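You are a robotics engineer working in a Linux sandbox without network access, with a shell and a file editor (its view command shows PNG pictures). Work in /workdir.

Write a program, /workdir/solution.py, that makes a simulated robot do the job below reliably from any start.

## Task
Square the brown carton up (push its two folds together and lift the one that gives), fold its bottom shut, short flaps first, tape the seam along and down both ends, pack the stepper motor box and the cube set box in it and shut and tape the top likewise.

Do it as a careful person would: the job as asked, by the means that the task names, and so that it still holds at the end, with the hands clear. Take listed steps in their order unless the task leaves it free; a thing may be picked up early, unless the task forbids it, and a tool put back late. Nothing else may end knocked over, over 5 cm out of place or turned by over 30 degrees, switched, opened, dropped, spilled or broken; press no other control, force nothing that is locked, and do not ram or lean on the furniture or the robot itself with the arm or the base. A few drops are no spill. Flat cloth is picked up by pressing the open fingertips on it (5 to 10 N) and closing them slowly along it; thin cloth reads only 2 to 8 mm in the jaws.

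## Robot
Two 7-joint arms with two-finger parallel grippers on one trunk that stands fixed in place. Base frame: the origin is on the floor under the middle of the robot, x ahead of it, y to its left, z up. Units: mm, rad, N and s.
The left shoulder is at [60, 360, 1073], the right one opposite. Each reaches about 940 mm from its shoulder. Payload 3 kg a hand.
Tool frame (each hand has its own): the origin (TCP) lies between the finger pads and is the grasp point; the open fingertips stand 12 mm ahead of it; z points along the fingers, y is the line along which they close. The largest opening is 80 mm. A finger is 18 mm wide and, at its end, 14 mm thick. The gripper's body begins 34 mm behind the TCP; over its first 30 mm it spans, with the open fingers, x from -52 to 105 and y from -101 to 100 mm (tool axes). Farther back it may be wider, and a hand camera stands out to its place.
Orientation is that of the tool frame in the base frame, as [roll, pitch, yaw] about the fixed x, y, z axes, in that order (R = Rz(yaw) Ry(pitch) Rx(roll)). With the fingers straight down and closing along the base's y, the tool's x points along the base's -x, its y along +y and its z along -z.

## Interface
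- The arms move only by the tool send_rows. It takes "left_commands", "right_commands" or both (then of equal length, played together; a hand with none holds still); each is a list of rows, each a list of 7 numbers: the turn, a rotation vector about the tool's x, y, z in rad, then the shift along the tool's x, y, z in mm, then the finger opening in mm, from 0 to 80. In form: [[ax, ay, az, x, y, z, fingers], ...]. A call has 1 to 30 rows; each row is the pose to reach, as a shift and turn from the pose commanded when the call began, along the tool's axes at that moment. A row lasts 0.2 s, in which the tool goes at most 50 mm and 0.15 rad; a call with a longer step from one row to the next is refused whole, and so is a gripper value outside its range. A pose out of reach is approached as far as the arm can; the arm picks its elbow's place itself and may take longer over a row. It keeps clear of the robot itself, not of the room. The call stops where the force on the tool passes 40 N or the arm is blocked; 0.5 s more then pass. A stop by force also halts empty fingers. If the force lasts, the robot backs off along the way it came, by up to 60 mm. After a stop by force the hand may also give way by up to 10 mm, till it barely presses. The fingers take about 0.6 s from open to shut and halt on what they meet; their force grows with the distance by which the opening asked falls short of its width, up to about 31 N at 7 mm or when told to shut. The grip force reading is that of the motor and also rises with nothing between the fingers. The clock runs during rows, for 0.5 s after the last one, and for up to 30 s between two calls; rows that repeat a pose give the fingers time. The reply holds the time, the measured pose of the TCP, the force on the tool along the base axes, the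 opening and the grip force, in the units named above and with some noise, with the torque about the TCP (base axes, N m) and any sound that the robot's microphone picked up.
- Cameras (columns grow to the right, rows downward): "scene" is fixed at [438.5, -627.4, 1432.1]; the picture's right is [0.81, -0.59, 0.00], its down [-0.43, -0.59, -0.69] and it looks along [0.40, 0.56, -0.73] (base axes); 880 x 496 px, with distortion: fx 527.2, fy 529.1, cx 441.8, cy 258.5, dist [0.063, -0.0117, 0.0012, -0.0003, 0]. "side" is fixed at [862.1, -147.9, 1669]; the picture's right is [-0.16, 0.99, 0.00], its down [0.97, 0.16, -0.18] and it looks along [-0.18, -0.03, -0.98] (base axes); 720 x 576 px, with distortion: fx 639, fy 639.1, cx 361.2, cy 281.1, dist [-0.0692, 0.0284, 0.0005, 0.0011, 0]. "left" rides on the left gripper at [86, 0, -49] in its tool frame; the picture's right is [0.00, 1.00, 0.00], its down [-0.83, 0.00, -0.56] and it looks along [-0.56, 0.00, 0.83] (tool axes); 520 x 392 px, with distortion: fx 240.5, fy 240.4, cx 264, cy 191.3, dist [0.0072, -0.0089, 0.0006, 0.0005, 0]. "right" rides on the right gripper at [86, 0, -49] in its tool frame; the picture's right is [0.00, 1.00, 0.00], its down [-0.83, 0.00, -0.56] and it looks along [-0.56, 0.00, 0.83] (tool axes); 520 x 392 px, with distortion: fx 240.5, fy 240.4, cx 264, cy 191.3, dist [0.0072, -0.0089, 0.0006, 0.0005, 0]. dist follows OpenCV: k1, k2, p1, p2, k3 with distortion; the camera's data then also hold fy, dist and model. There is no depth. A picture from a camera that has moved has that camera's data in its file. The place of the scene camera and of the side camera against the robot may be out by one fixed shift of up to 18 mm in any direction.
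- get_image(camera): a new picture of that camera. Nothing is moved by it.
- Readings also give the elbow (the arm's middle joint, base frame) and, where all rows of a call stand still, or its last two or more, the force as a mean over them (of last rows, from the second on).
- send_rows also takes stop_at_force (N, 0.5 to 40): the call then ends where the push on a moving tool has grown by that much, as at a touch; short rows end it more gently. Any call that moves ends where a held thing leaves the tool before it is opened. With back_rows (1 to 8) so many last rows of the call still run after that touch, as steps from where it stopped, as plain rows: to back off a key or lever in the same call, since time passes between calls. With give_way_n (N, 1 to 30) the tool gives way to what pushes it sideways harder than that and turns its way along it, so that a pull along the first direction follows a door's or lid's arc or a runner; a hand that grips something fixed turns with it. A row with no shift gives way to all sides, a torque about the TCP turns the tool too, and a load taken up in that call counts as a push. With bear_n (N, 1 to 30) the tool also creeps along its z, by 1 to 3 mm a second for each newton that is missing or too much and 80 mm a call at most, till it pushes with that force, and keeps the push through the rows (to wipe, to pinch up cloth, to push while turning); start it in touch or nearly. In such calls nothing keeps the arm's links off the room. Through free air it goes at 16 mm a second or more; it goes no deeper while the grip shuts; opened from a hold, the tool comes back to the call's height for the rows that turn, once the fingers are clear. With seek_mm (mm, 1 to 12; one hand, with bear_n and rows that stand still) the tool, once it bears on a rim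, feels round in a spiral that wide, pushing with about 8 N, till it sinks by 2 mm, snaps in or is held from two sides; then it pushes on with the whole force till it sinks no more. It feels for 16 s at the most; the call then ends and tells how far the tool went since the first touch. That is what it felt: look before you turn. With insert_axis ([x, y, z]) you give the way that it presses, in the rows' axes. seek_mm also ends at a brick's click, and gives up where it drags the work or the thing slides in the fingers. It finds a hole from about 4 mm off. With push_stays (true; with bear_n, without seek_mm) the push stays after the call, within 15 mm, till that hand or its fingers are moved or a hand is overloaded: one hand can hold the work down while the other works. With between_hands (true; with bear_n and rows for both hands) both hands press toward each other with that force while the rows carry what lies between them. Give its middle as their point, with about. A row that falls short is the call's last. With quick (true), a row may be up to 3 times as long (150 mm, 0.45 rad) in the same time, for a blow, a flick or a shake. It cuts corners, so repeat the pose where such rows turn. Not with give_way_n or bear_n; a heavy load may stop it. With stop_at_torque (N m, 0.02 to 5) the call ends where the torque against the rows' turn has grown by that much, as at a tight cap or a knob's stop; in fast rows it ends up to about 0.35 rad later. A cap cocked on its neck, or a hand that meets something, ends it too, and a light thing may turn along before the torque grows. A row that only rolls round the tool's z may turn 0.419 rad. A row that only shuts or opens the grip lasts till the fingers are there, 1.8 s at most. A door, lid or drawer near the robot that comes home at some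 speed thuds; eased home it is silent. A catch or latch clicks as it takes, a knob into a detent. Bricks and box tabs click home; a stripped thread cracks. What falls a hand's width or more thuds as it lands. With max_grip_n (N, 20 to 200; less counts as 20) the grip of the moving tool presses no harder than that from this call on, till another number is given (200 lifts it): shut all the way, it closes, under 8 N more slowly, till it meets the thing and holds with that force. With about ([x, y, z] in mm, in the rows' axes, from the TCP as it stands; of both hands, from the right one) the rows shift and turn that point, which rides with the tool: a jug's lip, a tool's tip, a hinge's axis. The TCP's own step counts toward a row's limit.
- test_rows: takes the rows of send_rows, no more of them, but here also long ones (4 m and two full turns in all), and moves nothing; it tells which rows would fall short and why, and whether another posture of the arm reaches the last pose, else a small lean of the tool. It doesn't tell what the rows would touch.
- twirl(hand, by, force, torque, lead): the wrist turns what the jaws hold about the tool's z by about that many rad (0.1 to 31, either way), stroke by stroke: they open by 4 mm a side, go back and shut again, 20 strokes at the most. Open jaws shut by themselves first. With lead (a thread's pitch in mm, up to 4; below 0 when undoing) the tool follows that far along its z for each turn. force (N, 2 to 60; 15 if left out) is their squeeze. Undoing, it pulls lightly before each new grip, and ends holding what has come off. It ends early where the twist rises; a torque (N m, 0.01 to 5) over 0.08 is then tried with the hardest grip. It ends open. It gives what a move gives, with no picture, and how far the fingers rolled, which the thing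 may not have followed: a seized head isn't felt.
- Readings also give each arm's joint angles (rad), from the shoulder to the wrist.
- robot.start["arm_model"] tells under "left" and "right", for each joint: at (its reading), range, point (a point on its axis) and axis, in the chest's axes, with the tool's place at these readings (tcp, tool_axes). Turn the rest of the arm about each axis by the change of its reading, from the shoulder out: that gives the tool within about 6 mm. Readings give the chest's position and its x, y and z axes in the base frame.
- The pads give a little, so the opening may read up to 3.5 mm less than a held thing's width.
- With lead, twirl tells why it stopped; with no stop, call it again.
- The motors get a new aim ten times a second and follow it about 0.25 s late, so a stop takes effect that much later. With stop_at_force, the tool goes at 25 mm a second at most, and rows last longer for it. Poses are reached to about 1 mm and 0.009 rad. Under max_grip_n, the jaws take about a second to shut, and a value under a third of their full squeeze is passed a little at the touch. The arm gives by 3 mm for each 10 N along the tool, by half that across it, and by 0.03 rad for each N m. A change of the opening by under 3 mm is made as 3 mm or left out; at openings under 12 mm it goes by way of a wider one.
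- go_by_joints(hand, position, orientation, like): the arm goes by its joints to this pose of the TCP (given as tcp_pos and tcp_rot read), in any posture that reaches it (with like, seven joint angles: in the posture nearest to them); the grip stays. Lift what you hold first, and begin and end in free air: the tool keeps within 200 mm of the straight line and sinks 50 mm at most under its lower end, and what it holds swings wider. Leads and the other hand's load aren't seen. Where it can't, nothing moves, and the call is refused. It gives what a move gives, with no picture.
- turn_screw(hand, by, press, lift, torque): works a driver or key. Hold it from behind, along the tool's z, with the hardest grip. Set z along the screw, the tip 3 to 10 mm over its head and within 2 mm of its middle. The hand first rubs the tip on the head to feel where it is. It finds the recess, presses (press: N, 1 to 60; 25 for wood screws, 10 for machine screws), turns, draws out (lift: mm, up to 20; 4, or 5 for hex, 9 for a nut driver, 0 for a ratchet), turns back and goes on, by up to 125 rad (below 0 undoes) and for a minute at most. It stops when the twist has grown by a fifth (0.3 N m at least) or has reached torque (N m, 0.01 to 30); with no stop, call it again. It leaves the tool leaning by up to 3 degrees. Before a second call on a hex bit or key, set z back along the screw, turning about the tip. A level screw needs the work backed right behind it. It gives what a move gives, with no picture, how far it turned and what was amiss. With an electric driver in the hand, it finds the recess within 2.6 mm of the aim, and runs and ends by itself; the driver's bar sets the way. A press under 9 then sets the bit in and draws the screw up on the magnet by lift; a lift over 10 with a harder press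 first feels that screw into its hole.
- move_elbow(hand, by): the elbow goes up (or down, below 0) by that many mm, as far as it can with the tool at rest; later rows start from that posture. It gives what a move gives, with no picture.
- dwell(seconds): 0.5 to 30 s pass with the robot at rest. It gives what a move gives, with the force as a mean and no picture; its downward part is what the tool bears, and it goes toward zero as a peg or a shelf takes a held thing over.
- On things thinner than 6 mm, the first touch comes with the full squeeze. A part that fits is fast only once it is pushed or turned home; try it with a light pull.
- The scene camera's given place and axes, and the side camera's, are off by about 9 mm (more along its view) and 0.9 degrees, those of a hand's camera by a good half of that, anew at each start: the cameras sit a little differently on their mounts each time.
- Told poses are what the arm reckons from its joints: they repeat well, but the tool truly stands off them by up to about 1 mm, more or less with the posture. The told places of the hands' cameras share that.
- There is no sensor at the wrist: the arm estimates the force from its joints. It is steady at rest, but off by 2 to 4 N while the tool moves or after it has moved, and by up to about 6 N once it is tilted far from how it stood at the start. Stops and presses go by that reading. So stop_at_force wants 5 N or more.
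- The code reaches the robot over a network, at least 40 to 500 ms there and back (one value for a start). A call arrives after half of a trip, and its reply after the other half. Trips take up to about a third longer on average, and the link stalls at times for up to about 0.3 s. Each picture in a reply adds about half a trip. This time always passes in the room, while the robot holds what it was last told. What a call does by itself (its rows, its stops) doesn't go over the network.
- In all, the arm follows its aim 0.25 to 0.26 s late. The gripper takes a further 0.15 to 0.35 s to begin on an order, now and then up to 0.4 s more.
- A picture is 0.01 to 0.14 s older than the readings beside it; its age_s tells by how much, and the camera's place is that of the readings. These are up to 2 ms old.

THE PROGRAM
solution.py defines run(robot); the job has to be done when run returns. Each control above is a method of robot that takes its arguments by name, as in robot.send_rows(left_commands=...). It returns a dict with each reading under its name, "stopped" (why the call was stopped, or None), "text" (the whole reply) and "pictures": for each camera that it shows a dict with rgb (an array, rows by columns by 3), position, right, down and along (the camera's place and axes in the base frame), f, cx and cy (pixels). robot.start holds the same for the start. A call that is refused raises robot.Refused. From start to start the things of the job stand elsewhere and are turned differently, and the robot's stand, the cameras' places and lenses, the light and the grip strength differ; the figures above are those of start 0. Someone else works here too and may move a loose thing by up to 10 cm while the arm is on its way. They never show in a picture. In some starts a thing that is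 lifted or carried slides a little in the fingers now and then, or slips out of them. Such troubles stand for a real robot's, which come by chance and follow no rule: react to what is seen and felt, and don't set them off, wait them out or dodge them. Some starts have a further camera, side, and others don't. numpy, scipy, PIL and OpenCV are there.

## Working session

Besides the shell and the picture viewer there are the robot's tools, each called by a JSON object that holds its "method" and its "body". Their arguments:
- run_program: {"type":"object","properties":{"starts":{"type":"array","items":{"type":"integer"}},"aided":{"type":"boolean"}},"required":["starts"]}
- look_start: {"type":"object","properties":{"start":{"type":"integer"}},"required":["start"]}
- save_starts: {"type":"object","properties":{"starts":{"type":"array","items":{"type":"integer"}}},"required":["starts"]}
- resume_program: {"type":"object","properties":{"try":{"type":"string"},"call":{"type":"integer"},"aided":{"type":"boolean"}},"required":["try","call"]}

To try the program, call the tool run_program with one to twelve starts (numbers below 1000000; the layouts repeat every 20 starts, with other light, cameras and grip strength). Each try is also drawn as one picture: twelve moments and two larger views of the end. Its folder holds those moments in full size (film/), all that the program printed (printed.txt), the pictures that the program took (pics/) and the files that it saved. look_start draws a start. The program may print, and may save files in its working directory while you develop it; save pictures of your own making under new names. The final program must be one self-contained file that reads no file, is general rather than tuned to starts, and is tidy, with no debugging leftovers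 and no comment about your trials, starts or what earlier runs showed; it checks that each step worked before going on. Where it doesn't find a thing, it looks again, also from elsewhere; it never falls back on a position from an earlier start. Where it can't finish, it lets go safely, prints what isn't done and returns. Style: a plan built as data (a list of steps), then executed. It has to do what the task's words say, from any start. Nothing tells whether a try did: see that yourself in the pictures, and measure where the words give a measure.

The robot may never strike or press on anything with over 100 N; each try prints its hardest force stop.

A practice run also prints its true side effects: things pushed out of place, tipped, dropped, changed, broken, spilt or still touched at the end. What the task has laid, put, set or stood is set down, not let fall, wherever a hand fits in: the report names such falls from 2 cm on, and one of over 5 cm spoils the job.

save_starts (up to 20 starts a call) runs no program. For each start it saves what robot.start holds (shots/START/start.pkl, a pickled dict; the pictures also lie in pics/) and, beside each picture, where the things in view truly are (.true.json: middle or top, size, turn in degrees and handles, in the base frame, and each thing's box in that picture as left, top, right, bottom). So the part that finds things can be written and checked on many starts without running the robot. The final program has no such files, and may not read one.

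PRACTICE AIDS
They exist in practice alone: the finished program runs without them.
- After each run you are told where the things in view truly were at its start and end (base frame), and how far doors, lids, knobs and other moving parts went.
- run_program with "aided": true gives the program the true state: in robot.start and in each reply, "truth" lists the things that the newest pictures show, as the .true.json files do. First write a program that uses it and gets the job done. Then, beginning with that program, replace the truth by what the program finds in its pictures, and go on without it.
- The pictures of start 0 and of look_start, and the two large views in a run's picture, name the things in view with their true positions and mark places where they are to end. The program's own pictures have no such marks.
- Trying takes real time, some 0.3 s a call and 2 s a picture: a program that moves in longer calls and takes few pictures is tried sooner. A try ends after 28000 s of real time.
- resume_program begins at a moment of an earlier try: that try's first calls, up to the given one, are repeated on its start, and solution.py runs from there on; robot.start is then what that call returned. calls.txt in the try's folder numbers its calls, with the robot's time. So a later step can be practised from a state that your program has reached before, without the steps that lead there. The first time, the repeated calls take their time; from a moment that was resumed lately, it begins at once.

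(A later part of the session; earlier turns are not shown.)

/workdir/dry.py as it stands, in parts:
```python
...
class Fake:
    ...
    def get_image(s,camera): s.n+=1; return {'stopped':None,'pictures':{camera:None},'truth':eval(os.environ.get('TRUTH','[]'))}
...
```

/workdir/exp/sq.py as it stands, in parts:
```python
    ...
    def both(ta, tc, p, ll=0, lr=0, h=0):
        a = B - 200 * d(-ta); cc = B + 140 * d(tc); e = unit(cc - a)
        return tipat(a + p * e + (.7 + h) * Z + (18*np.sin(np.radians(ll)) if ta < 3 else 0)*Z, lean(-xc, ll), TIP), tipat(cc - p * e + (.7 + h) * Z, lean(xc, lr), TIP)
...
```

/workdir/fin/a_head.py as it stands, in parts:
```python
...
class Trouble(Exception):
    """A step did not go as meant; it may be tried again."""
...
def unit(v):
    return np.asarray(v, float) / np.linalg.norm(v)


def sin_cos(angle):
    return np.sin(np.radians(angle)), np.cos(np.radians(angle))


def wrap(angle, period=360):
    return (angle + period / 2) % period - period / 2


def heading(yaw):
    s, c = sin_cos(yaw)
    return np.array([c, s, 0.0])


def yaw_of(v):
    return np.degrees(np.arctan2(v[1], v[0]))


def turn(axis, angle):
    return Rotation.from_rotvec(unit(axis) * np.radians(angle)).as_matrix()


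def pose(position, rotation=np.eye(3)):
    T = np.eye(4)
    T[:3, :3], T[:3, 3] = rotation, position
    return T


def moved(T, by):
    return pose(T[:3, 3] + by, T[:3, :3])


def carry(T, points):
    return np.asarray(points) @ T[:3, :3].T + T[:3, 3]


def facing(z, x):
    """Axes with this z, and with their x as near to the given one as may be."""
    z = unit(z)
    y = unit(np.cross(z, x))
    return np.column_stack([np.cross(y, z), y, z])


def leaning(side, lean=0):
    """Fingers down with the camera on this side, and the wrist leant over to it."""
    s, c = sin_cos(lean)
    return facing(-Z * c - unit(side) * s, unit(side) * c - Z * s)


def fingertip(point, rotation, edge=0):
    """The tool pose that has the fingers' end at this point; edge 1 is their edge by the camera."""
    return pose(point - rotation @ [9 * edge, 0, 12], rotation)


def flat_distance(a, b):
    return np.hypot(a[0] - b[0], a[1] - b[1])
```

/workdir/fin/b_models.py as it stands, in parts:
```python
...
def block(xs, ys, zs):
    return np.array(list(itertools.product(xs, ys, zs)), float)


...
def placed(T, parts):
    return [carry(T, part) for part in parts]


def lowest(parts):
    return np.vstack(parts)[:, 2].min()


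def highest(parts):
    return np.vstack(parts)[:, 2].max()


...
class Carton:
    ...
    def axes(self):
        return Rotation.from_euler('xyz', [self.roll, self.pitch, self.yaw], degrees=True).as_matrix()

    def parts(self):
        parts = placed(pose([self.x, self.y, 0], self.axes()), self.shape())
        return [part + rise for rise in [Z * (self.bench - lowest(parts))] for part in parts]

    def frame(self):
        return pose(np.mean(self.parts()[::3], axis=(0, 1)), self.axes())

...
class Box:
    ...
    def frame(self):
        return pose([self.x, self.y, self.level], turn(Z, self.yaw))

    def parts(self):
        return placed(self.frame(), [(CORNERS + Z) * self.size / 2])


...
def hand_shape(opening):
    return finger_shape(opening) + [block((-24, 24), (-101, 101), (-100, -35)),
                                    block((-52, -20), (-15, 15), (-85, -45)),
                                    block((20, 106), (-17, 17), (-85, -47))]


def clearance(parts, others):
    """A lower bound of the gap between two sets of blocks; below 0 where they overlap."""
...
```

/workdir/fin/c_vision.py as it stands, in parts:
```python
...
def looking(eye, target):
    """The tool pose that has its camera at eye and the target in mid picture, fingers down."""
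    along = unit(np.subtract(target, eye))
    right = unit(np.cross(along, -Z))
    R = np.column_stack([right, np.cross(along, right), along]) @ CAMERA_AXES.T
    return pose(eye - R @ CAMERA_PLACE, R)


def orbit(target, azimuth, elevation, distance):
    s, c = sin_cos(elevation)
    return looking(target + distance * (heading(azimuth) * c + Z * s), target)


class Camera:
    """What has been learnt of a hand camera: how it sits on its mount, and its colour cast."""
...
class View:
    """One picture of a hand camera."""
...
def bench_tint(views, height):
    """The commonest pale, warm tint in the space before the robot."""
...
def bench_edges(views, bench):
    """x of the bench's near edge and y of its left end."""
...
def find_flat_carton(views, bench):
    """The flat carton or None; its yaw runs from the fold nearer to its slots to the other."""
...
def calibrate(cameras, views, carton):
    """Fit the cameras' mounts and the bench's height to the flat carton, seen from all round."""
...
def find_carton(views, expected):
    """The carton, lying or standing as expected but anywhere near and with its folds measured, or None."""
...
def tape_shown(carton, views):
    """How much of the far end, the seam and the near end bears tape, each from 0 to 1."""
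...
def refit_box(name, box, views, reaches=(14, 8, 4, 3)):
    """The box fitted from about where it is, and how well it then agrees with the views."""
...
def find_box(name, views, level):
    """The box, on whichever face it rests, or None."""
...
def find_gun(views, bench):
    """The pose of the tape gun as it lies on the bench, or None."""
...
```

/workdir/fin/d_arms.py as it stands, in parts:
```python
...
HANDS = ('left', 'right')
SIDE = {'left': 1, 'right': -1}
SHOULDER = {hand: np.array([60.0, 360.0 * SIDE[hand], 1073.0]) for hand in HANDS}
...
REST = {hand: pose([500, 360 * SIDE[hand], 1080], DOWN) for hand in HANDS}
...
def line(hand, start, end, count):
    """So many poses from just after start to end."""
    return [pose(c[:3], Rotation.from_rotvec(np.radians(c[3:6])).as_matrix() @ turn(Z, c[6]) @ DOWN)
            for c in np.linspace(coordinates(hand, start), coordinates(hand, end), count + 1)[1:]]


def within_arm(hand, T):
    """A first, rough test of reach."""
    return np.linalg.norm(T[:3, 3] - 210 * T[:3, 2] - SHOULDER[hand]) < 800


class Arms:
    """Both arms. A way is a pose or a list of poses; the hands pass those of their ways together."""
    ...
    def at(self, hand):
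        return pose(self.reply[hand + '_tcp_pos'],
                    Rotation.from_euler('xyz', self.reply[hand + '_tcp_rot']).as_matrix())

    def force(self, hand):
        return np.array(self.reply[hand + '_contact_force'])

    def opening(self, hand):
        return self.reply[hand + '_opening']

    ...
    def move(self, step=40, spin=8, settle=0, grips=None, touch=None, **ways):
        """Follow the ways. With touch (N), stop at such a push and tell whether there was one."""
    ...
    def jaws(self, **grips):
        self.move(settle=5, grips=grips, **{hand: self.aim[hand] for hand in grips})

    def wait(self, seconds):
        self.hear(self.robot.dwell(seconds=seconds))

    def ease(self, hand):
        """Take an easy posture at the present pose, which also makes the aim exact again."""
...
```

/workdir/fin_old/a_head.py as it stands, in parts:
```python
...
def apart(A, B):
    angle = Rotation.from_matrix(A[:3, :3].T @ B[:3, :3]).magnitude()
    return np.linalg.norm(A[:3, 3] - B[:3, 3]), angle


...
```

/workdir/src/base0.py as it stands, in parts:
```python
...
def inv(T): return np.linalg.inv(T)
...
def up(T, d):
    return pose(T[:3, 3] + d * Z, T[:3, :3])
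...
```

```bash
cd /workdir; sed -i 's/^EASY_JOINTS = .*/EASY_JOINTS = [0.0, -0.3, 0.0, 2.4, 0.0, 1.1, 0.0]/' fin/d_arms.py
cat > fin/e_job.py <<'E'
# ---------------------------------------------------------------- the job's state, and looking for things

WIDE_LOOKS = [{'left': looking([470, 230, 1190], [740, 130, 740]), 'right': looking([470, -330, 1190], [740, -400, 740])},
              {'left': looking([600, 330, 1230], [700, -50, 740]), 'right': looking([600, -330, 1230], [720, -120, 740])},
              {'left': looking([560, 150, 1230], [720, 300, 740]), 'right': looking([560, -450, 1230], [780, -600, 740])}]
ROUND_LOOKS = [((145, 55, 420), (-135, 55, 420)), ((125, 70, 400), (-115, 38, 400)), ((120, 55, 280), (-85, 52, 340)),
               ((85, 52, 340), (-110, 74, 400)), ((105, 38, 400), (-125, 56, 280))]
CARTON_LOOKS = [((130, 50, 340), (-60, 50, 340)), ((110, 50, 400), (-100, 50, 400)), ((150, 55, 420), (-140, 55, 420))]


class Job:
    """The robot, and what is known of the bench and the things on it."""

    def __init__(self, robot):
        self.arms = Arms(robot)
        self.cameras = {hand: Camera() for hand in HANDS}
        self.bench, self.near_edge, self.left_end = 750.0, None, None
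        self.carton, self.gun, self.boxes = None, None, {}
        self.views = []

    def station(self):
        """(x, y, yaw) at which both hands can work on the standing carton."""
        return max(685, self.near_edge + 90), np.clip(self.left_end - 340, -90, -45), -15

    def headroom(self):
        return max(self.bench + 110, highest(self.carton.parts()) + 20 if self.carton else 0)

    def high(self, T, hang=0):
        """This pose, raised till the hand, and what hangs that far under it, clears everything."""
        low = min(lowest(placed(T, hand_shape(80))), T[2, 3] - hang)
        return moved(T, Z * max(self.headroom() - low, 0))

    def over(self, hand, goal, hang=0):
        """A way straight up, over everything and straight down."""
        start = self.arms.aim[hand]
        return [self.high(T, hang) for T in [start] + line(hand, start, goal, 4)] + [goal]

    def reaches(self, **goals):
        return self.arms.reaches(**{hand: self.over(hand, goal) for hand, goal in goals.items()})

    def travel(self, grips=None, **goals):
        self.arms.move(**{hand: self.high(self.arms.aim[hand]) for hand in goals})
        self.arms.move(grips=grips, settle=1, **{hand: self.over(hand, goal) for hand, goal in goals.items()})

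    def rest(self, *hands):
        self.travel(grips=dict.fromkeys(hands, 80), **{hand: REST[hand] for hand in hands})

    def view(self, hand):
        picture = self.arms.robot.get_image(camera=hand)['pictures'][hand]
        return View(picture, self.cameras[hand], self.arms.at(hand), self.arms.opening(hand))

    def look(self, poses):
        """Pictures from these poses, or from one of them where the arms can't take both."""
        for hands in (list(poses), *([hand] for hand in poses)):
            goals = {hand: poses[hand] if hand in hands else REST[hand] for hand in HANDS}
            if self.reaches(**goals):
                self.travel(grips=dict.fromkeys(hands, 80), **goals)
                self.views = [self.view(hand) for hand in hands]
                return self.views
        return []

    def seek(self, name, find, looks):
        """Look from one place after another till the thing is found."""
        for poses in looks + WIDE_LOOKS:
            views = self.look(poses)
            found = find(views) if views else None
            if found is not None:
                return found
        raise Trouble(f'the {name} is not to be seen')

    def close_looks(self, hand, target):
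        azimuth = yaw_of(SHOULDER[hand] - target)
        return [{hand: orbit(target, azimuth + off, 58, distance)} for off, distance in ((0, 300), (-40, 360), (40, 360))]

    def see_carton(self, **expected):
        """Measure the carton, which is expected to have changed so."""
        old = self.carton = replace(self.carton, **expected)
        target = np.array([old.x, old.y, (self.bench + highest(old.parts())) / 2])
        looks = [{hand: orbit(target, *angles) for hand, angles in zip(HANDS, pair)} for pair in CARTON_LOOKS]
        self.carton = self.seek('carton', lambda views: find_carton(views, old), looks)
        return self.carton

    def see_box(self, name):
        old = self.boxes[name]
        looks = self.close_looks('left' if old.y > -30 else 'right', np.array([old.x, old.y, self.bench + 20]))
        self.boxes[name] = self.seek(name, lambda views: find_box(name, views, self.bench), looks)
        return self.boxes[name]

    def see_gun(self):
        looks = self.close_looks('right', carry(self.gun, [-40, 0, 0]))
        self.gun = self.seek('tape gun', lambda views: find_gun(views, self.bench), looks)
        return self.gun


def survey(job):
    """Find the flat carton, set the cameras right on it, then find the bench's edges and the other things."""
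    wide = []

    def flat_carton(views):
        wide.extend(views)
        for camera in job.cameras.values():
            camera.bench_tint = bench_tint([v for v in wide if v.camera is camera] or wide, job.bench)
        return find_flat_carton(wide, job.bench)

    rough = job.seek('flat carton', flat_carton, [])
    views = list(wide)
    middle = np.array([rough.x, rough.y, job.bench])
    left_middle = np.array([690, max(rough.y, -60), job.bench])
    for left, right in ROUND_LOOKS:
        views += job.look({'left': looking(carry(orbit(left_middle, *left), CAMERA_PLACE), (left_middle + middle) / 2),
                           'right': orbit(np.minimum(middle, [730, np.inf, np.inf]), *right)})
    job.carton = calibrate(list(job.cameras.values()), views, rough)
    if job.carton is None:
        raise Trouble('the pictures of the flat carton do not agree')
    job.bench = job.carton.bench
    job.near_edge, job.left_end = bench_edges(views, job.bench)
    for name in BOX_SIZE:
        job.boxes[name] = find_box(name, views, job.bench) or job.seek(
            name, lambda more: find_box(name, more, job.bench), [])
    job.gun = find_gun(views, job.bench)
    if job.gun is None:
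        job.gun = job.seek('tape gun', lambda more: find_gun(more, job.bench), [])


E
cat > fin/f_boxes.py <<'E'
# ---------------------------------------------------------------- the two boxes

def obstacles(job, name):
    """The bench, the things on it but this box, and all that may stand at its back."""
    back = max(job.near_edge + 310, job.boxes[name].x + 65)
    others = [box for other, box in job.boxes.items() if other != name]
    return ([block((job.near_edge, 1400), (-900, 900), (0, job.bench)), block((back, 1400), (-900, 180), (0, 1300))]
            + job.carton.parts() + placed(job.gun, GUN_BODY) + [part for box in others for part in box.parts()])


def free(job, name, grip, box):
    """Whether the open hand at this grip, and the box at this place, keep clear of everything."""
    around = obstacles(job, name)
    return (clearance(placed(grip, hand_shape(80)), around + box.parts()) > 4
            and clearance(box.parts(), around[1:]) > 0)


def shifting_grips(box):
    """Grips in the box's frame, upright ones first; the leaning ones reach farther."""
    for lean, quarter in itertools.product((0, 20, -30, -45, -55), range(4)):
        side, (along, across) = heading(90 * quarter), box.size[:2][::-1 if quarter % 2 else 1]
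        if across < 72:
            place = side * np.clip(lean / 30, -1, 1) * (along / 2 - 16) + Z * max(box.size[2] - 14, 21)
            yield pose(place, leaning(side, lean))


def take_box(job, hand, name, grip):
    """Go over the box, see that it is still there and take it; the grip is given in its frame."""
    arms, box = job.arms, job.boxes[name]
    job.travel(grips={hand: 80}, **{hand: moved(box.frame() @ grip, 70 * Z)})
    seen, worth = refit_box(name, box, [job.view(hand)])
    if worth < 0.55 or flat_distance((seen.x, seen.y), (box.x, box.y)) > 12 or abs(seen.yaw - box.yaw) > 10:
        raise Trouble(f'the {name} is not where it was')
    job.boxes[name] = seen
    arms.move(**{hand: moved(seen.frame() @ grip, 55 * Z)})
    if arms.move(step=5, touch=12, **{hand: seen.frame() @ grip}):
        raise Trouble(f'the fingers met something over the {name}')
    arms.jaws(**{hand: 0})
    if abs(arms.opening(hand) + 1 - np.abs(grip[:3, 1]) @ box.size) > 6:
        raise Trouble(f'the grip on the {name} is bad')


def carry_box(job, hand, name, way, **how):
    """Move the held box; if it is lost, note where to look for it."""
    width = job.arms.opening(hand)
    try:
        job.arms.move(settle=1, **how, **{hand: way})
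        if job.arms.opening(hand) < width - 8:
            raise Trouble(f'the {name} has left the fingers')
    finally:
        x, y, _ = job.arms.at(hand)[:3, 3]
        job.boxes[name] = replace(job.boxes[name], x=x, y=y)


def stowed(job, name):
    box = job.boxes[name]
    return (job.left_end - 75 < box.y < job.left_end - 25 and box.x < 815 and abs(wrap(box.yaw, 180)) < 20)


def places_for(job, hand, name):
    """Where to put a box: along the bench's left end or, failing that, nearer to the left hand."""
    box = job.boxes[name]
    xs = sorted(np.linspace(job.near_edge + 55, 795, 5), key=lambda x: -abs(x - (job.near_edge + 850) / 2))
    ends = [replace(box, x=x, y=job.left_end - 48, yaw=yaw) for x in xs for yaw in (0, 180)] * (hand == 'left')
    now = flat_distance((box.x, box.y), SHOULDER['left'])
    between = [replace(box, x=x, y=y) for y in range(200, -41, -40) for x in xs
               if flat_distance((x, y), SHOULDER['left']) < min(now - 40, 750)]
    return [place for place in ends + between
            if all(flat_distance((place.x, place.y), (other.x, other.y)) > 115
                   for key, other in job.boxes.items() if key != name)]


def shift_box(job, name):
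    """Move the box to or toward its waiting place, if a hand can; tell whether one could."""
    box, arms = job.boxes[name], job.arms
    job.rest(*HANDS)
    for hand, grip in itertools.product(HANDS, shifting_grips(box)):
        start = box.frame() @ grip
        way = job.over(hand, moved(start, 70 * Z)) + [start]
        if not (within_arm(hand, start) and free(job, name, start, box) and arms.reaches(**{hand: way})):
            continue
        for place in places_for(job, hand, name):
            end = place.frame() @ grip
            if not (within_arm(hand, end) and free(job, name, end, place)):
                continue
            path, around = line(hand, start, end, 10), obstacles(job, name)[2:]
            load = hand_shape(80) + placed(np.linalg.inv(start), box.parts())
            lift = next((rise for rise in (20, 45, 70, 100) if all(
                clearance(placed(moved(T, rise * Z), load), around) > 8 for T in path)), job.headroom() - job.bench)
            across = [moved(start, lift * Z), moved(end, lift * Z), moved(end, 8 * Z)]
            if arms.reaches(**{hand: way + across + [end]}):
                take_box(job, hand, name, grip)
                carry_box(job, hand, name, [moved(arms.aim[hand], lift * Z)] + across[1:], step=25)
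                carry_box(job, hand, name, moved(end, Z), step=4)
                arms.jaws(**{hand: 80})
                job.boxes[name] = place
                job.see_box(name)
                return True
    return False


def stow_boxes(job):
    """Set both boxes down along the bench's left end, where they are out of the way."""
    for name in job.boxes:
        job.see_box(name)
    for _ in range(6):
        astray = sorted((name for name in job.boxes if not stowed(job, name)), key=lambda name: -job.boxes[name].y)
        if not astray:
            return
        if not any(shift_box(job, name) for name in astray):
            raise Trouble('no hand can take the ' + ' or the '.join(astray))
    raise Trouble('the boxes are still in the way')


def box_inside(job, name):
    """The box on the carton's floor, seen from above, or None."""
    mouth = job.carton.mouth()
    views = job.look({'left': orbit(mouth[:3, 3] - 60 * Z, yaw_of(-mouth[:3, 0]), 82, 290)})
    box = find_box(name, views, job.bench + 8) if views else None
    if box and np.all(np.abs(carry(np.linalg.inv(mouth), [box.x, box.y, 0])[:2]) < (LENGTH / 2, WIDTH / 2)):
        return box
    return None


def pack(job, name, end):
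    """Lower the box into this end (1 far, -1 near) of the carton, with the camera toward the other.

    The hand's body comes to rest on the long flaps, so a low box is held by one end and goes in aslant."""
    arms = job.arms
    if box_inside(job, name):
        return
    for _ in range(3):
        box = job.see_box(name)
        job.rest(*HANDS)
        offset, lean = (5, 0) if box.size[2] > 45 else (box.size[0] / 2 - 14, 18)
        grips = [fingertip(side * offset + Z * (box.size[2] - 12.5), leaning(side, lean)) for side in (X, -X)]
        grips = [grip for grip in grips if free(job, name, box.frame() @ grip, box) and job.reaches(left=box.frame() @ grip)]
        if grips or not shift_box(job, name):
            break
    if not grips:
        raise Trouble(f'the left hand cannot take the {name}')
    mouth = job.carton.mouth()
    inside = mouth @ pose([end * (43 - offset), 0, 0], leaning(-end * X))
    take_box(job, 'left', name, min(grips, key=lambda grip: -end * (box.frame() @ grip)[0, 0] * -1))
    carry_box(job, 'left', name, job.over('left', moved(inside, 20 * Z), hang=box.size[2] + 15), step=30)
    carry_box(job, 'left', name, moved(inside, -44 * Z), step=6)
    arms.jaws(left=min(arms.opening('left') + 20, 80))
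    arms.move(left=moved(inside, 30 * Z), step=15)
    packed = box_inside(job, name)
    if not packed:
        raise Trouble(f'the {name} is not seen in the carton')
    job.boxes[name] = packed


E
cat > fin/g_carton.py <<'E'
# ---------------------------------------------------------------- squaring, standing and turning the carton

# Each stage of squaring: the rise of the lower wall and of the short wall beside it, the squeeze
# (mm a hand), the lean of the left and of the right hand, and the lift off the bench.
OPENING = [(0, 0, 14, 0, 0, 0), (4, 0, 14, 0, 0, 0), (10, 0, 10, 0, 0, 0), (18, 0, 5, 0, 0, 0)]
BENDING = [(18, 12, 3, 0, 0, 2), (20, 25, 2, 5, 0, 2), (24, 36, 1, 10, 0, 3), (28, 47, 0, 15, 0, 3),
           (32, 58, 0, 20, 0, 3), (35, 70, 0, 25, 5, 3), (38, 82, 0, 30, 8, 3), (40, 93, 0, 36, 10, 3)]
EASING = [(38, 82, 0, 30, 8, 3), (33, 67, 0, 28, 5, 1), (20, 70, 0, 26, 5, 0), (8, 76, 0, 24, 5, 0),
          (0, 78, 0, 22, 5, 0)]


def slide_flat_carton(job):
    """Press on the flat carton and slide it to where it lies across, with a fold before each hand."""
    arms = job.arms
    goal = np.array([max(job.near_edge + 110, 700), min(job.left_end - 210, 90) - 170])
    for _ in range(4):
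        carton = job.see_carton()
        spin = wrap(-90 - carton.yaw)
        if flat_distance((carton.x, carton.y), goal) < 12 and abs(spin) < 4:
            return
        pivot = (job.near_edge + 100, goal[1]) if abs(spin) > 40 else goal
        places = [((carton.x, carton.y), -spin / 2), (pivot, -spin / 2), (pivot, spin / 2), (goal, spin / 2)]
        way = [fingertip([*place, job.bench - 2], leaning(heading(yaw + 200))) for place, yaw in places]
        job.travel(left=REST['left'], right=moved(way[0], 35 * Z), grips={'right': 80})
        unloaded = arms.force('right')[2]
        arms.move(right=way[0], step=5, settle=2)
        if arms.force('right')[2] - unloaded < 6:
            raise Trouble('the fingers do not bear on the carton')
        arms.move(right=way, step=12, spin=4, settle=2)
        job.carton = replace(carton, x=goal[0], y=goal[1], yaw=-90)
    raise Trouble('the carton does not slide into place')


def feel_bench(job, hand, T):
    """How much higher than reckoned this hand meets the bench with its fingertips at T."""
    job.arms.move(**{hand: moved(T, 6 * Z)}, step=15, settle=2)
    job.arms.move(**{hand: moved(T, -9 * Z)}, step=3, settle=3)
    met = job.arms.at(hand)[2, 3] - T[2, 3]
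    job.arms.move(**{hand: moved(T, (met + 3) * Z)}, step=6)
    if abs(met) > 5:
        raise Trouble(f'the {hand} hand does not meet the bench beside the carton')
    return met


def square(job):
    """Push the folds together, lift the one that gives, and bend the walls well past square so that they stay."""
    arms, carton = job.arms, job.carton
    way = heading(carton.yaw)
    corner = np.array([carton.x, carton.y, job.bench]) + way * (LENGTH / 2 - WIDTH / 2 * sin_cos(carton.wall)[1])
    level = dict.fromkeys(HANDS, 0.0)

    def poses(low_rise, high_rise, squeeze, left_lean, right_lean, lift):
        low = corner - LENGTH * (way * sin_cos(low_rise)[1] - Z * sin_cos(low_rise)[0])
        high = corner + WIDTH * (way * sin_cos(high_rise)[1] + Z * sin_cos(high_rise)[0])
        push, heel = squeeze * unit(high - low), 18 * sin_cos(left_lean)[0] * (low_rise < 3)
        return {'left': fingertip(low + push + Z * (lift + heel + level['left']), leaning(-way, left_lean), -1),
                'right': fingertip(high - push + Z * (lift + level['right']), leaning(way, right_lean), -1)}

    def follow(stages, step):
        arms.move(step=step, settle=2, **{hand: [poses(*stage)[hand] for stage in stages] for hand in HANDS})

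    flat = carton.wall < 15
    start = poses(0, 0 if flat else carton.wall, -14, 0, 0, 0 if flat else -4)
    start['left'] = poses(0, 0, -14, 0, 0, 0)['left']
    job.travel(grips=dict.fromkeys(HANDS, 50), **{hand: moved(T, 40 * Z) for hand, T in start.items()})
    for hand in HANDS if flat else ['left']:
        level[hand] = feel_bench(job, hand, start[hand]) + 0.7
    arms.move(step=6, settle=2, **{hand: moved(T, level[hand] * Z) for hand, T in start.items()})
    if flat:
        follow(OPENING[:2], 3)
        follow(OPENING[2:], 4)
    else:
        follow([(0, carton.wall, 3, 0, 0, 0)], 3)
    follow([stage for stage in BENDING if stage[0] + stage[1] > carton.wall + 10], 8)
    arms.wait(20)
    follow(EASING, 8)
    arms.move(left=moved(arms.aim['left'], 3 * Z - 20 * way), right=moved(arms.aim['right'], 45 * way), step=20)
    x, y, _ = corner - way * (LENGTH / 2 - WIDTH / 2 * sin_cos(77)[1])
    if job.see_carton(x=x, y=y, wall=77).wall < 65:
        raise Trouble('the carton has not stayed square')


def stand(job):
    """Take the lying carton by its upper bottom flap and stand it on its top flaps."""
    arms, lying = job.arms, job.carton
    x, y, yaw = job.station()
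    standing = replace(lying, x=x, y=y, yaw=yaw + 180, roll=0)
    s, c = sin_cos(lying.wall)
    grip = pose([WIDTH / 2 * c, WIDTH / 2 * s + BOARD / 2, LONG_HINGE + FLAP - 18], facing(-Z, X))
    start, end = lying.frame() @ grip, standing.frame() @ grip
    job.travel(left=REST['left'], right=start @ pose(-55 * Z), grips={'right': 50})
    if arms.move(right=start, step=5, touch=10):
        raise Trouble('the fingers met the carton on the way to its flap')
    arms.jaws(right=0)
    if not 0.8 < arms.opening('right') < 8:
        raise Trouble('the fingers have missed the flap')
    load = placed(np.linalg.inv(start), lying.parts())
    way = [moved(T, Z * (job.bench + 20 - lowest(placed(T, load)))) for T in [start] + line('right', start, end, 8)]
    arms.move(right=way, step=30)
    arms.move(right=end, step=6, settle=2)
    arms.jaws(right=40)
    job.see_carton(x=x, y=y, yaw=yaw, roll=0)


def roll_carton(job, goal, hold, rolls):
    """Clamp the carton by its long walls, at hold in its frame, and set it down as goal is.

    Rolls are the turns of the hands about the line between them at the start."""
    arms, carton = job.arms, job.carton
    shape, pitch = carton.shape(), goal.pitch - carton.pitch
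    start, end = carry(carton.frame(), hold), carry(goal.frame(), hold)

    def clamp(hand, share, gap, lift=0):
        between = replace(carton, yaw=carton.yaw + share * (goal.yaw - carton.yaw), pitch=carton.pitch + share * pitch)
        across, middle = between.axes()[:, 1], start + share * (end - start)
        middle[2] = job.bench + lift - lowest([(part - hold) @ between.axes().T for part in shape])
        rotation = turn(across, rolls[hand] + share * pitch) @ leaning(SIDE[hand] * across, 50)
        return fingertip(middle + SIDE[hand] * (WIDTH / 2 + BOARD + gap) * across, rotation, -1)

    def follow(stages, **how):
        arms.move(**how, **{hand: [clamp(hand, *stage) for stage in stages] for hand in HANDS})

    job.travel(grips=dict.fromkeys(HANDS, 28), **{hand: clamp(hand, 0, 60, 10) for hand in HANDS})
    follow([(0, 12)], step=20, settle=2)
    unloaded = arms.force('left') - arms.force('right')
    follow([(0, -6)], step=4, settle=3)
    if (arms.force('left') - arms.force('right') - unloaded) @ carton.axes()[:, 1] < 10:
        raise Trouble('the hands do not clamp the carton')
    follow([(0, -6, 12)], step=4)
    follow([(share, -6, 12) for share in np.linspace(0, 1, 10)], step=15, spin=5, settle=2)
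    follow([(1, -6)], step=3, settle=2)
    follow([(1, 5)], step=3)
    follow([(1, 50)])
    job.carton = goal
    job.see_carton()


def centre_carton(job):
    """Bring the standing carton back to the station if it has strayed."""
    x, y, yaw = job.station()
    if flat_distance((job.carton.x, job.carton.y), (x + 4, y)) > 20 or abs(job.carton.yaw - yaw) > 7:
        roll_carton(job, replace(job.carton, x=x, y=y, yaw=yaw), np.zeros(3), {'left': -10, 'right': 5})


def turn_over(job):
    """Roll the carton onto its end, then onto its taped bottom."""
    x, y, yaw = job.station()
    if job.carton.other_flaps == 0:
        job.carton = replace(job.carton, flaps=(0, 0, 0, 0), other_flaps=90, wall=90, pitch=180)
    if job.carton.pitch == 180:
        roll_carton(job, replace(job.carton, x=x + 10, y=-45, yaw=-4, pitch=270), -2.4 * Z, {'left': -55, 'right': -35})
    roll_carton(job, replace(job.carton, x=x, y=y + 5, yaw=yaw, pitch=360), 22.6 * Z, {'left': -60, 'right': -52})


E
cat > fin/h_flaps.py <<'E'
# ---------------------------------------------------------------- the flaps, in the frame of the carton's mouth
# The left hand works on the +y and -x flaps, the right hand on the -y and +x ones.

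CREASE = WIDTH / 2 + BOARD / 2


def trace(job, place, points, hands=HANDS, **how):
    """Move the hands through the poses place(hand, *point)."""
    mouth = job.carton.mouth()
    job.arms.move(settle=2, **how, **{hand: [mouth @ place(hand, *point) for point in points] for hand in hands})


def come_over(job, place, point, grip, hands=HANDS, rise=45):
    mouth = job.carton.mouth()
    job.travel(grips=dict.fromkeys(hands, grip), **{hand: moved(mouth @ place(hand, *point), rise * Z) for hand in hands})


def inside_long_flap(hand, angle):
    """The fingertips on the inner face of a long flap that stands at this angle."""
    out, (s, c) = SIDE[hand] * Y, sin_cos(angle)
    point = out * CREASE - SIDE[hand] * 10 * X + 55 * (Z * c - out * s) - BOARD / 2 * (out * c + Z * s)
    return fingertip(point, leaning(out), 1)


def outside_long_flap(hand, angle):
    """The fingers against the edge of a spread long flap, or on the outer face of one that is up."""
    out, (s, c) = SIDE[hand] * Y, sin_cos(angle)
    lean = np.interp(angle, (-40, -15, 20, 90), (0, 15, 15, 28))
    if angle < -15:
        under = np.interp(angle, (-50, -15), (11, 18))
        point = out * (CREASE + BOARD / 2 - FLAP * s - under * np.tan(np.radians(lean))) + Z * (FLAP * c - under)
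    else:
        point = out * CREASE + np.interp(angle, (-15, 95), (52, 38)) * (Z * c - out * s) + BOARD / 2 * (out * c + Z * s)
    return fingertip(point, leaning(out, lean), -1)


def outside_short_flap(hand, angle, radius, left_lean=20, left_tilt=0):
    """The shut fingertips on a short flap, so far from its crease; the leans keep the wrists apart."""
    out, (s, c) = -SIDE[hand] * X, sin_cos(angle)
    lean, tilt = (left_lean, left_tilt) if hand == 'left' else (-7, 0)
    point = (out * (LENGTH + BOARD) / 2 + Z * (SHORT_HINGE - LONG_HINGE)
             + radius * (Z * c - out * s) + BOARD / 2 * (out * c + Z * s))
    return fingertip(point, turn(X, -tilt) @ leaning(out, lean), -1 if angle <= 90 - lean else 1)


def on_short_flaps(hand, height):
    """A finger on each short flap, at their side, so that the other long flap can come down."""
    return fingertip([0, SIDE[hand] * 52, height], leaning(SIDE[hand] * Y))


def spread_long_flaps(job):
    """Bend the long flaps outward, which makes room for the hands."""
    centre_carton(job)
    entry = max(*job.carton.flaps[::2], 0) + 6
    come_over(job, inside_long_flap, [entry], 50)
    trace(job, inside_long_flap, [[angle] for angle in (entry, -20, -45, -72, -30, -10)], step=10)
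    flaps = job.carton.flaps
    if max(job.see_carton(flaps=(-35, flaps[1], -35, flaps[3])).flaps[::2]) > -20:
        raise Trouble('the long flaps have not stayed spread')


def fold_short_flaps(job, deep):
    """Fold the short flaps in. In the empty carton they go deep, so that they spring back no more than flat."""
    style = (20, 0) if deep else (30, 15)
    inward = [(-10, 55), (20, 55), (45, 50), (70, 45)] + ([(90, 36), (105, 22), (135, 30)] if deep else [(90, 40), (108, 36)])
    outward = [(130, 28), (90, 30)] if deep else [(80, 40), (50, 45)]
    come_over(job, outside_short_flap, inward[0] + style, 0)
    trace(job, outside_short_flap, [point + style for point in inward], step=8)
    if deep:
        trace(job, outside_short_flap, [(150, 31), (168, 32)], step=3)
    job.arms.wait(25 if deep else 10)
    trace(job, outside_short_flap, [point + style for point in outward], step=15)
    flaps, rest = job.carton.flaps, 95 if deep else 58
    if min(job.see_carton(wall=90, flaps=(flaps[0], rest, flaps[2], rest)).flaps[1::2]) < 45:
        raise Trouble('the short flaps have not stayed folded')


def press_long_flaps(job, hands):
    start = min(job.carton.flaps[::2]) - 18
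    angles = [start] + [angle for angle in (-50, -40, -32, -25, -15, 0, 20, 40, 60, 80, 95) if angle > start]
    come_over(job, outside_long_flap, [start], 50, hands)
    trace(job, outside_long_flap, [[angle] for angle in angles], hands, step=6)


def fold_long_flaps(job, pin):
    """Fold the long flaps over the short ones; with pin, the left hand holds those down for the first."""
    if pin:
        job.rest('right')
        come_over(job, on_short_flaps, [45], 80, ['left'])
        trace(job, on_short_flaps, [[45], [-32]], ['left'], step=6)
        press_long_flaps(job, ['right'])
        trace(job, on_short_flaps, [[0], [70]], ['left'], step=12)
    press_long_flaps(job, ['left'] if pin else HANDS)
    job.arms.wait(15)
    trace(job, outside_long_flap, [[80], [60], [40], [20]], step=12)
    if min(job.see_carton(flaps=(48, 90, 48, 90)).flaps[::2]) < 36:
        raise Trouble('the long flaps have not stayed folded')


E
cat > fin/i_tape.py <<'E'
# ---------------------------------------------------------------- taping, in the frame of the carton's mouth
# The roller runs up the far end, toward the robot along the seam and down the near end.

GUN_GRIP = pose([-46, -17, 0], leaning(-X, 10))     # in the gun's frame
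ROLLER_RADIUS = 12.0
END = LENGTH / 2 + BOARD + ROLLER_RADIUS            # x of the roller against the far end
TOP = BOARD / 2 + ROLLER_RADIUS                     # its z on the shut flaps
TAIL = 50                                           # how far the tape goes down each end


def roller_at(x, z, lean, y=0):
    """The tool pose that has the roller here, with the handle leant toward the robot from upright."""
    s, c = sin_cos(lean)
    rotation = facing(-Y, X * s - Z * c)
    return pose([x, y, z] - rotation @ ROLLER, rotation) @ GUN_GRIP


def on_seam(x, z, y=0):
    """The left fingers on both long flaps."""
    return fingertip([x, y, z], leaning(-X, 25), 1)


def beside_seam(x, z, y=58):
    """The left fingers on the carton's left edge, clear of the gun."""
    return fingertip([x, y, z], leaning(Y, 40), 1)


def gun_ways(job):
    """From the gun's place to beside the carton, drawn back first from what stands behind it."""
    grip, mouth = job.gun @ GUN_GRIP, job.carton.mouth()
    back = pose([650, min(grip[1, 3], job.carton.y - 370), job.bench + 260], grip[:3, :3])
    return [moved(grip, 15 * Z), moved(grip, 90 * Z), back, mouth @ roller_at(60, 70, 0, -200)]


def take_gun(job):
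    arms = job.arms
    for _ in range(4):
        job.travel(right=moved(job.gun @ GUN_GRIP, 110 * Z), grips={'right': 60})
        old, seen = job.gun, find_gun([job.view('right')], job.bench)
        job.gun = job.see_gun() if seen is None else seen
        if seen is not None and np.abs(carry(seen, ROLLER) - carry(old, ROLLER)).max() < 12:
            break
    else:
        raise Trouble('the tape gun is not to be pinned down')
    grip = job.gun @ GUN_GRIP
    arms.move(right=moved(grip, 45 * Z))
    if arms.move(right=grip, step=5, touch=12):
        raise Trouble('the fingers met something over the tape gun')
    arms.jaws(right=0)
    if not 18 < arms.opening('right') < 24:
        raise Trouble("the grip on the gun's handle is bad")


def put_gun_back(job):
    arms = job.arms
    arms.move(right=gun_ways(job)[::-1], step=30)
    arms.move(right=moved(job.gun @ GUN_GRIP, 0.5 * Z), step=3, settle=3)
    arms.jaws(right=60)
    arms.move(right=moved(job.gun @ GUN_GRIP, 110 * Z))


def run_tape(job):
    """Lay one strip. The arm gives a little, so how far the roller stays behind its aim tells the push."""
    arms, mouth = job.arms, job.carton.mouth()
    to_roller = np.linalg.inv(GUN_GRIP) @ pose(ROLLER)

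    def roll(*points, step=4, spin=4):
        arms.move(right=[mouth @ roller_at(*point) for point in points], step=step, spin=spin, settle=2)
        return carry(np.linalg.inv(mouth), (arms.at('right') @ to_roller)[:3, 3])

    def meet(free, pressed, axis):
        """Where the roller meets the carton along this axis, less the sag of the arm."""
        sag = roll(free, step=20)[axis] - free[axis // 2]
        return roll(pressed)[axis] - sag

    arms.move(right=mouth @ roller_at(END + 14, 30, 0), step=30)
    far = meet((END + 14, -TAIL - 2, 0), (END - 7, -TAIL - 2, 0), 0) - 7.5
    roll((far, -TAIL - 2, 0), (far, 4, 0), *[(far - inward, z, 0) for inward, z in ((1, 8), (2, 11), (4, 13), (7, 14.5))])
    top = meet((END - 20, TOP + 6, 5), (END - 20, TOP - 2, 5), 2) - 4.0
    roll((END - 20, top, 5), (END - 15, top, 5), (60, top, 10), (10, top, 10), step=5)
    arms.move(left=[mouth @ on_seam(-75, 8), mouth @ on_seam(-85, 40, 10)], step=10)
    arms.move(left=[mouth @ beside_seam(*p) for p in ((-60, 60, 100), (0, 30, 70), (0, 8))], step=25, grips={'left': 80})
    arms.move(left=mouth @ beside_seam(0, -5), step=3, settle=2)
    roll((-100, top, 10), (-104, top, 10), (-END - 8, TOP + 4, 10), step=5)
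    roll((-END - 12, TOP, 88), step=20, spin=6)
    near = meet((-END - 12, -6, 88), (-END + 3, -6, 88), 0) + 4.0
    roll((near, -6, 88), (near, -TAIL, 88))
    for lean in (55, 35, 25):
        roll((near - 2, -TAIL, lean))
        if 'snap' in arms.sounds:
            break
    roll((-END - 35, -TAIL, lean), step=10)
    arms.move(left=mouth @ beside_seam(0, 110, 200), step=30,
              right=[mouth @ roller_at(-END - 35, 40, 25), mouth @ roller_at(-60, 70, 10, -200)])


def tape(job):
    """Hold the long flaps shut, tape the seam and both ends, put the gun back and look at the tape."""
    arms = job.arms
    centre_carton(job)
    mouth = job.carton.mouth()
    job.travel(left=mouth @ on_seam(-75, 75), right=REST['right'], grips={'left': 46})
    arms.move(left=mouth @ on_seam(-75, 10), step=8)
    arms.move(left=mouth @ on_seam(-75, -3), step=4, settle=2)
    take_gun(job)
    arms.move(right=gun_ways(job), step=30)
    arms.sounds.clear()
    run_tape(job)
    cut = 'snap' in arms.sounds
    put_gun_back(job)
    carton = job.see_carton(flaps=(90, 90, 90, 90))
    if not cut or min(carton.flaps) < 80 or min(tape_shown(carton, job.views)) < 0.8:
        raise Trouble('the tape does not cover the seam and both ends')


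E
cat > fin/j_plan.py <<'E'
# ---------------------------------------------------------------- the plan

@dataclass(frozen=True)
class Step:
    name: str
    act: callable
    args: tuple = ()
    tries: int = 3


PLAN = [
    Step('find the things', survey),
    Step('move the boxes out of the way', stow_boxes, tries=6),
    Step('slide the flat carton into reach', slide_flat_carton),
    Step('square the carton', square),
    Step('stand it bottom up', stand),
    Step('spread the long bottom flaps', spread_long_flaps),
    Step('fold the short bottom flaps', fold_short_flaps, (True,)),
    Step('fold the long bottom flaps', fold_long_flaps, (False,)),
    Step('tape the bottom', tape),
    Step('turn the carton over', turn_over),
    Step('spread the long top flaps', spread_long_flaps),
    Step('pack the stepper motor box', pack, (STEPPER, -1), tries=6),
    Step('pack the cube set box', pack, (CUBE, 1), tries=6),
    Step('fold the short top flaps', fold_short_flaps, (False,)),
    Step('fold the long top flaps', fold_long_flaps, (True,)),
    Step('tape the top', tape),
]


def withdraw(job):
    """Let go and take both hands up and away."""
    for hand in HANDS:
        try:
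            job.arms.jaws(**{hand: min(job.arms.opening(hand) + 20, 80)})
            job.rest(hand)
        except Trouble as trouble:
            print(f'The {hand} hand is held up: {trouble}.')
        job.arms.ease(hand)


def carry_out(job, step):
    """Do a step, again if it goes wrong; tell whether it is done."""
    for _ in range(step.tries):
        try:
            step.act(job, *step.args)
            return True
        except Trouble as trouble:
            print(f'{step.name}: {trouble}.')
            withdraw(job)
    return False


def run(robot):
    job = Job(robot)
    for index, step in enumerate(PLAN):
        if not carry_out(job, step):
            print('Not done: ' + '; '.join(left.name for left in PLAN[index:]) + '.')
            return
    job.rest(*HANDS)
    print('The carton is packed, shut and taped.')
E
python - <<'E'
s=open('fin/g_carton.py').read()
s=s.replace("    job.carton = goal\n","    job.carton = replace(goal, pitch=goal.pitch % 360)\n")
open('fin/g_carton.py','w').write(s)
E
```

```text
(no output)
```

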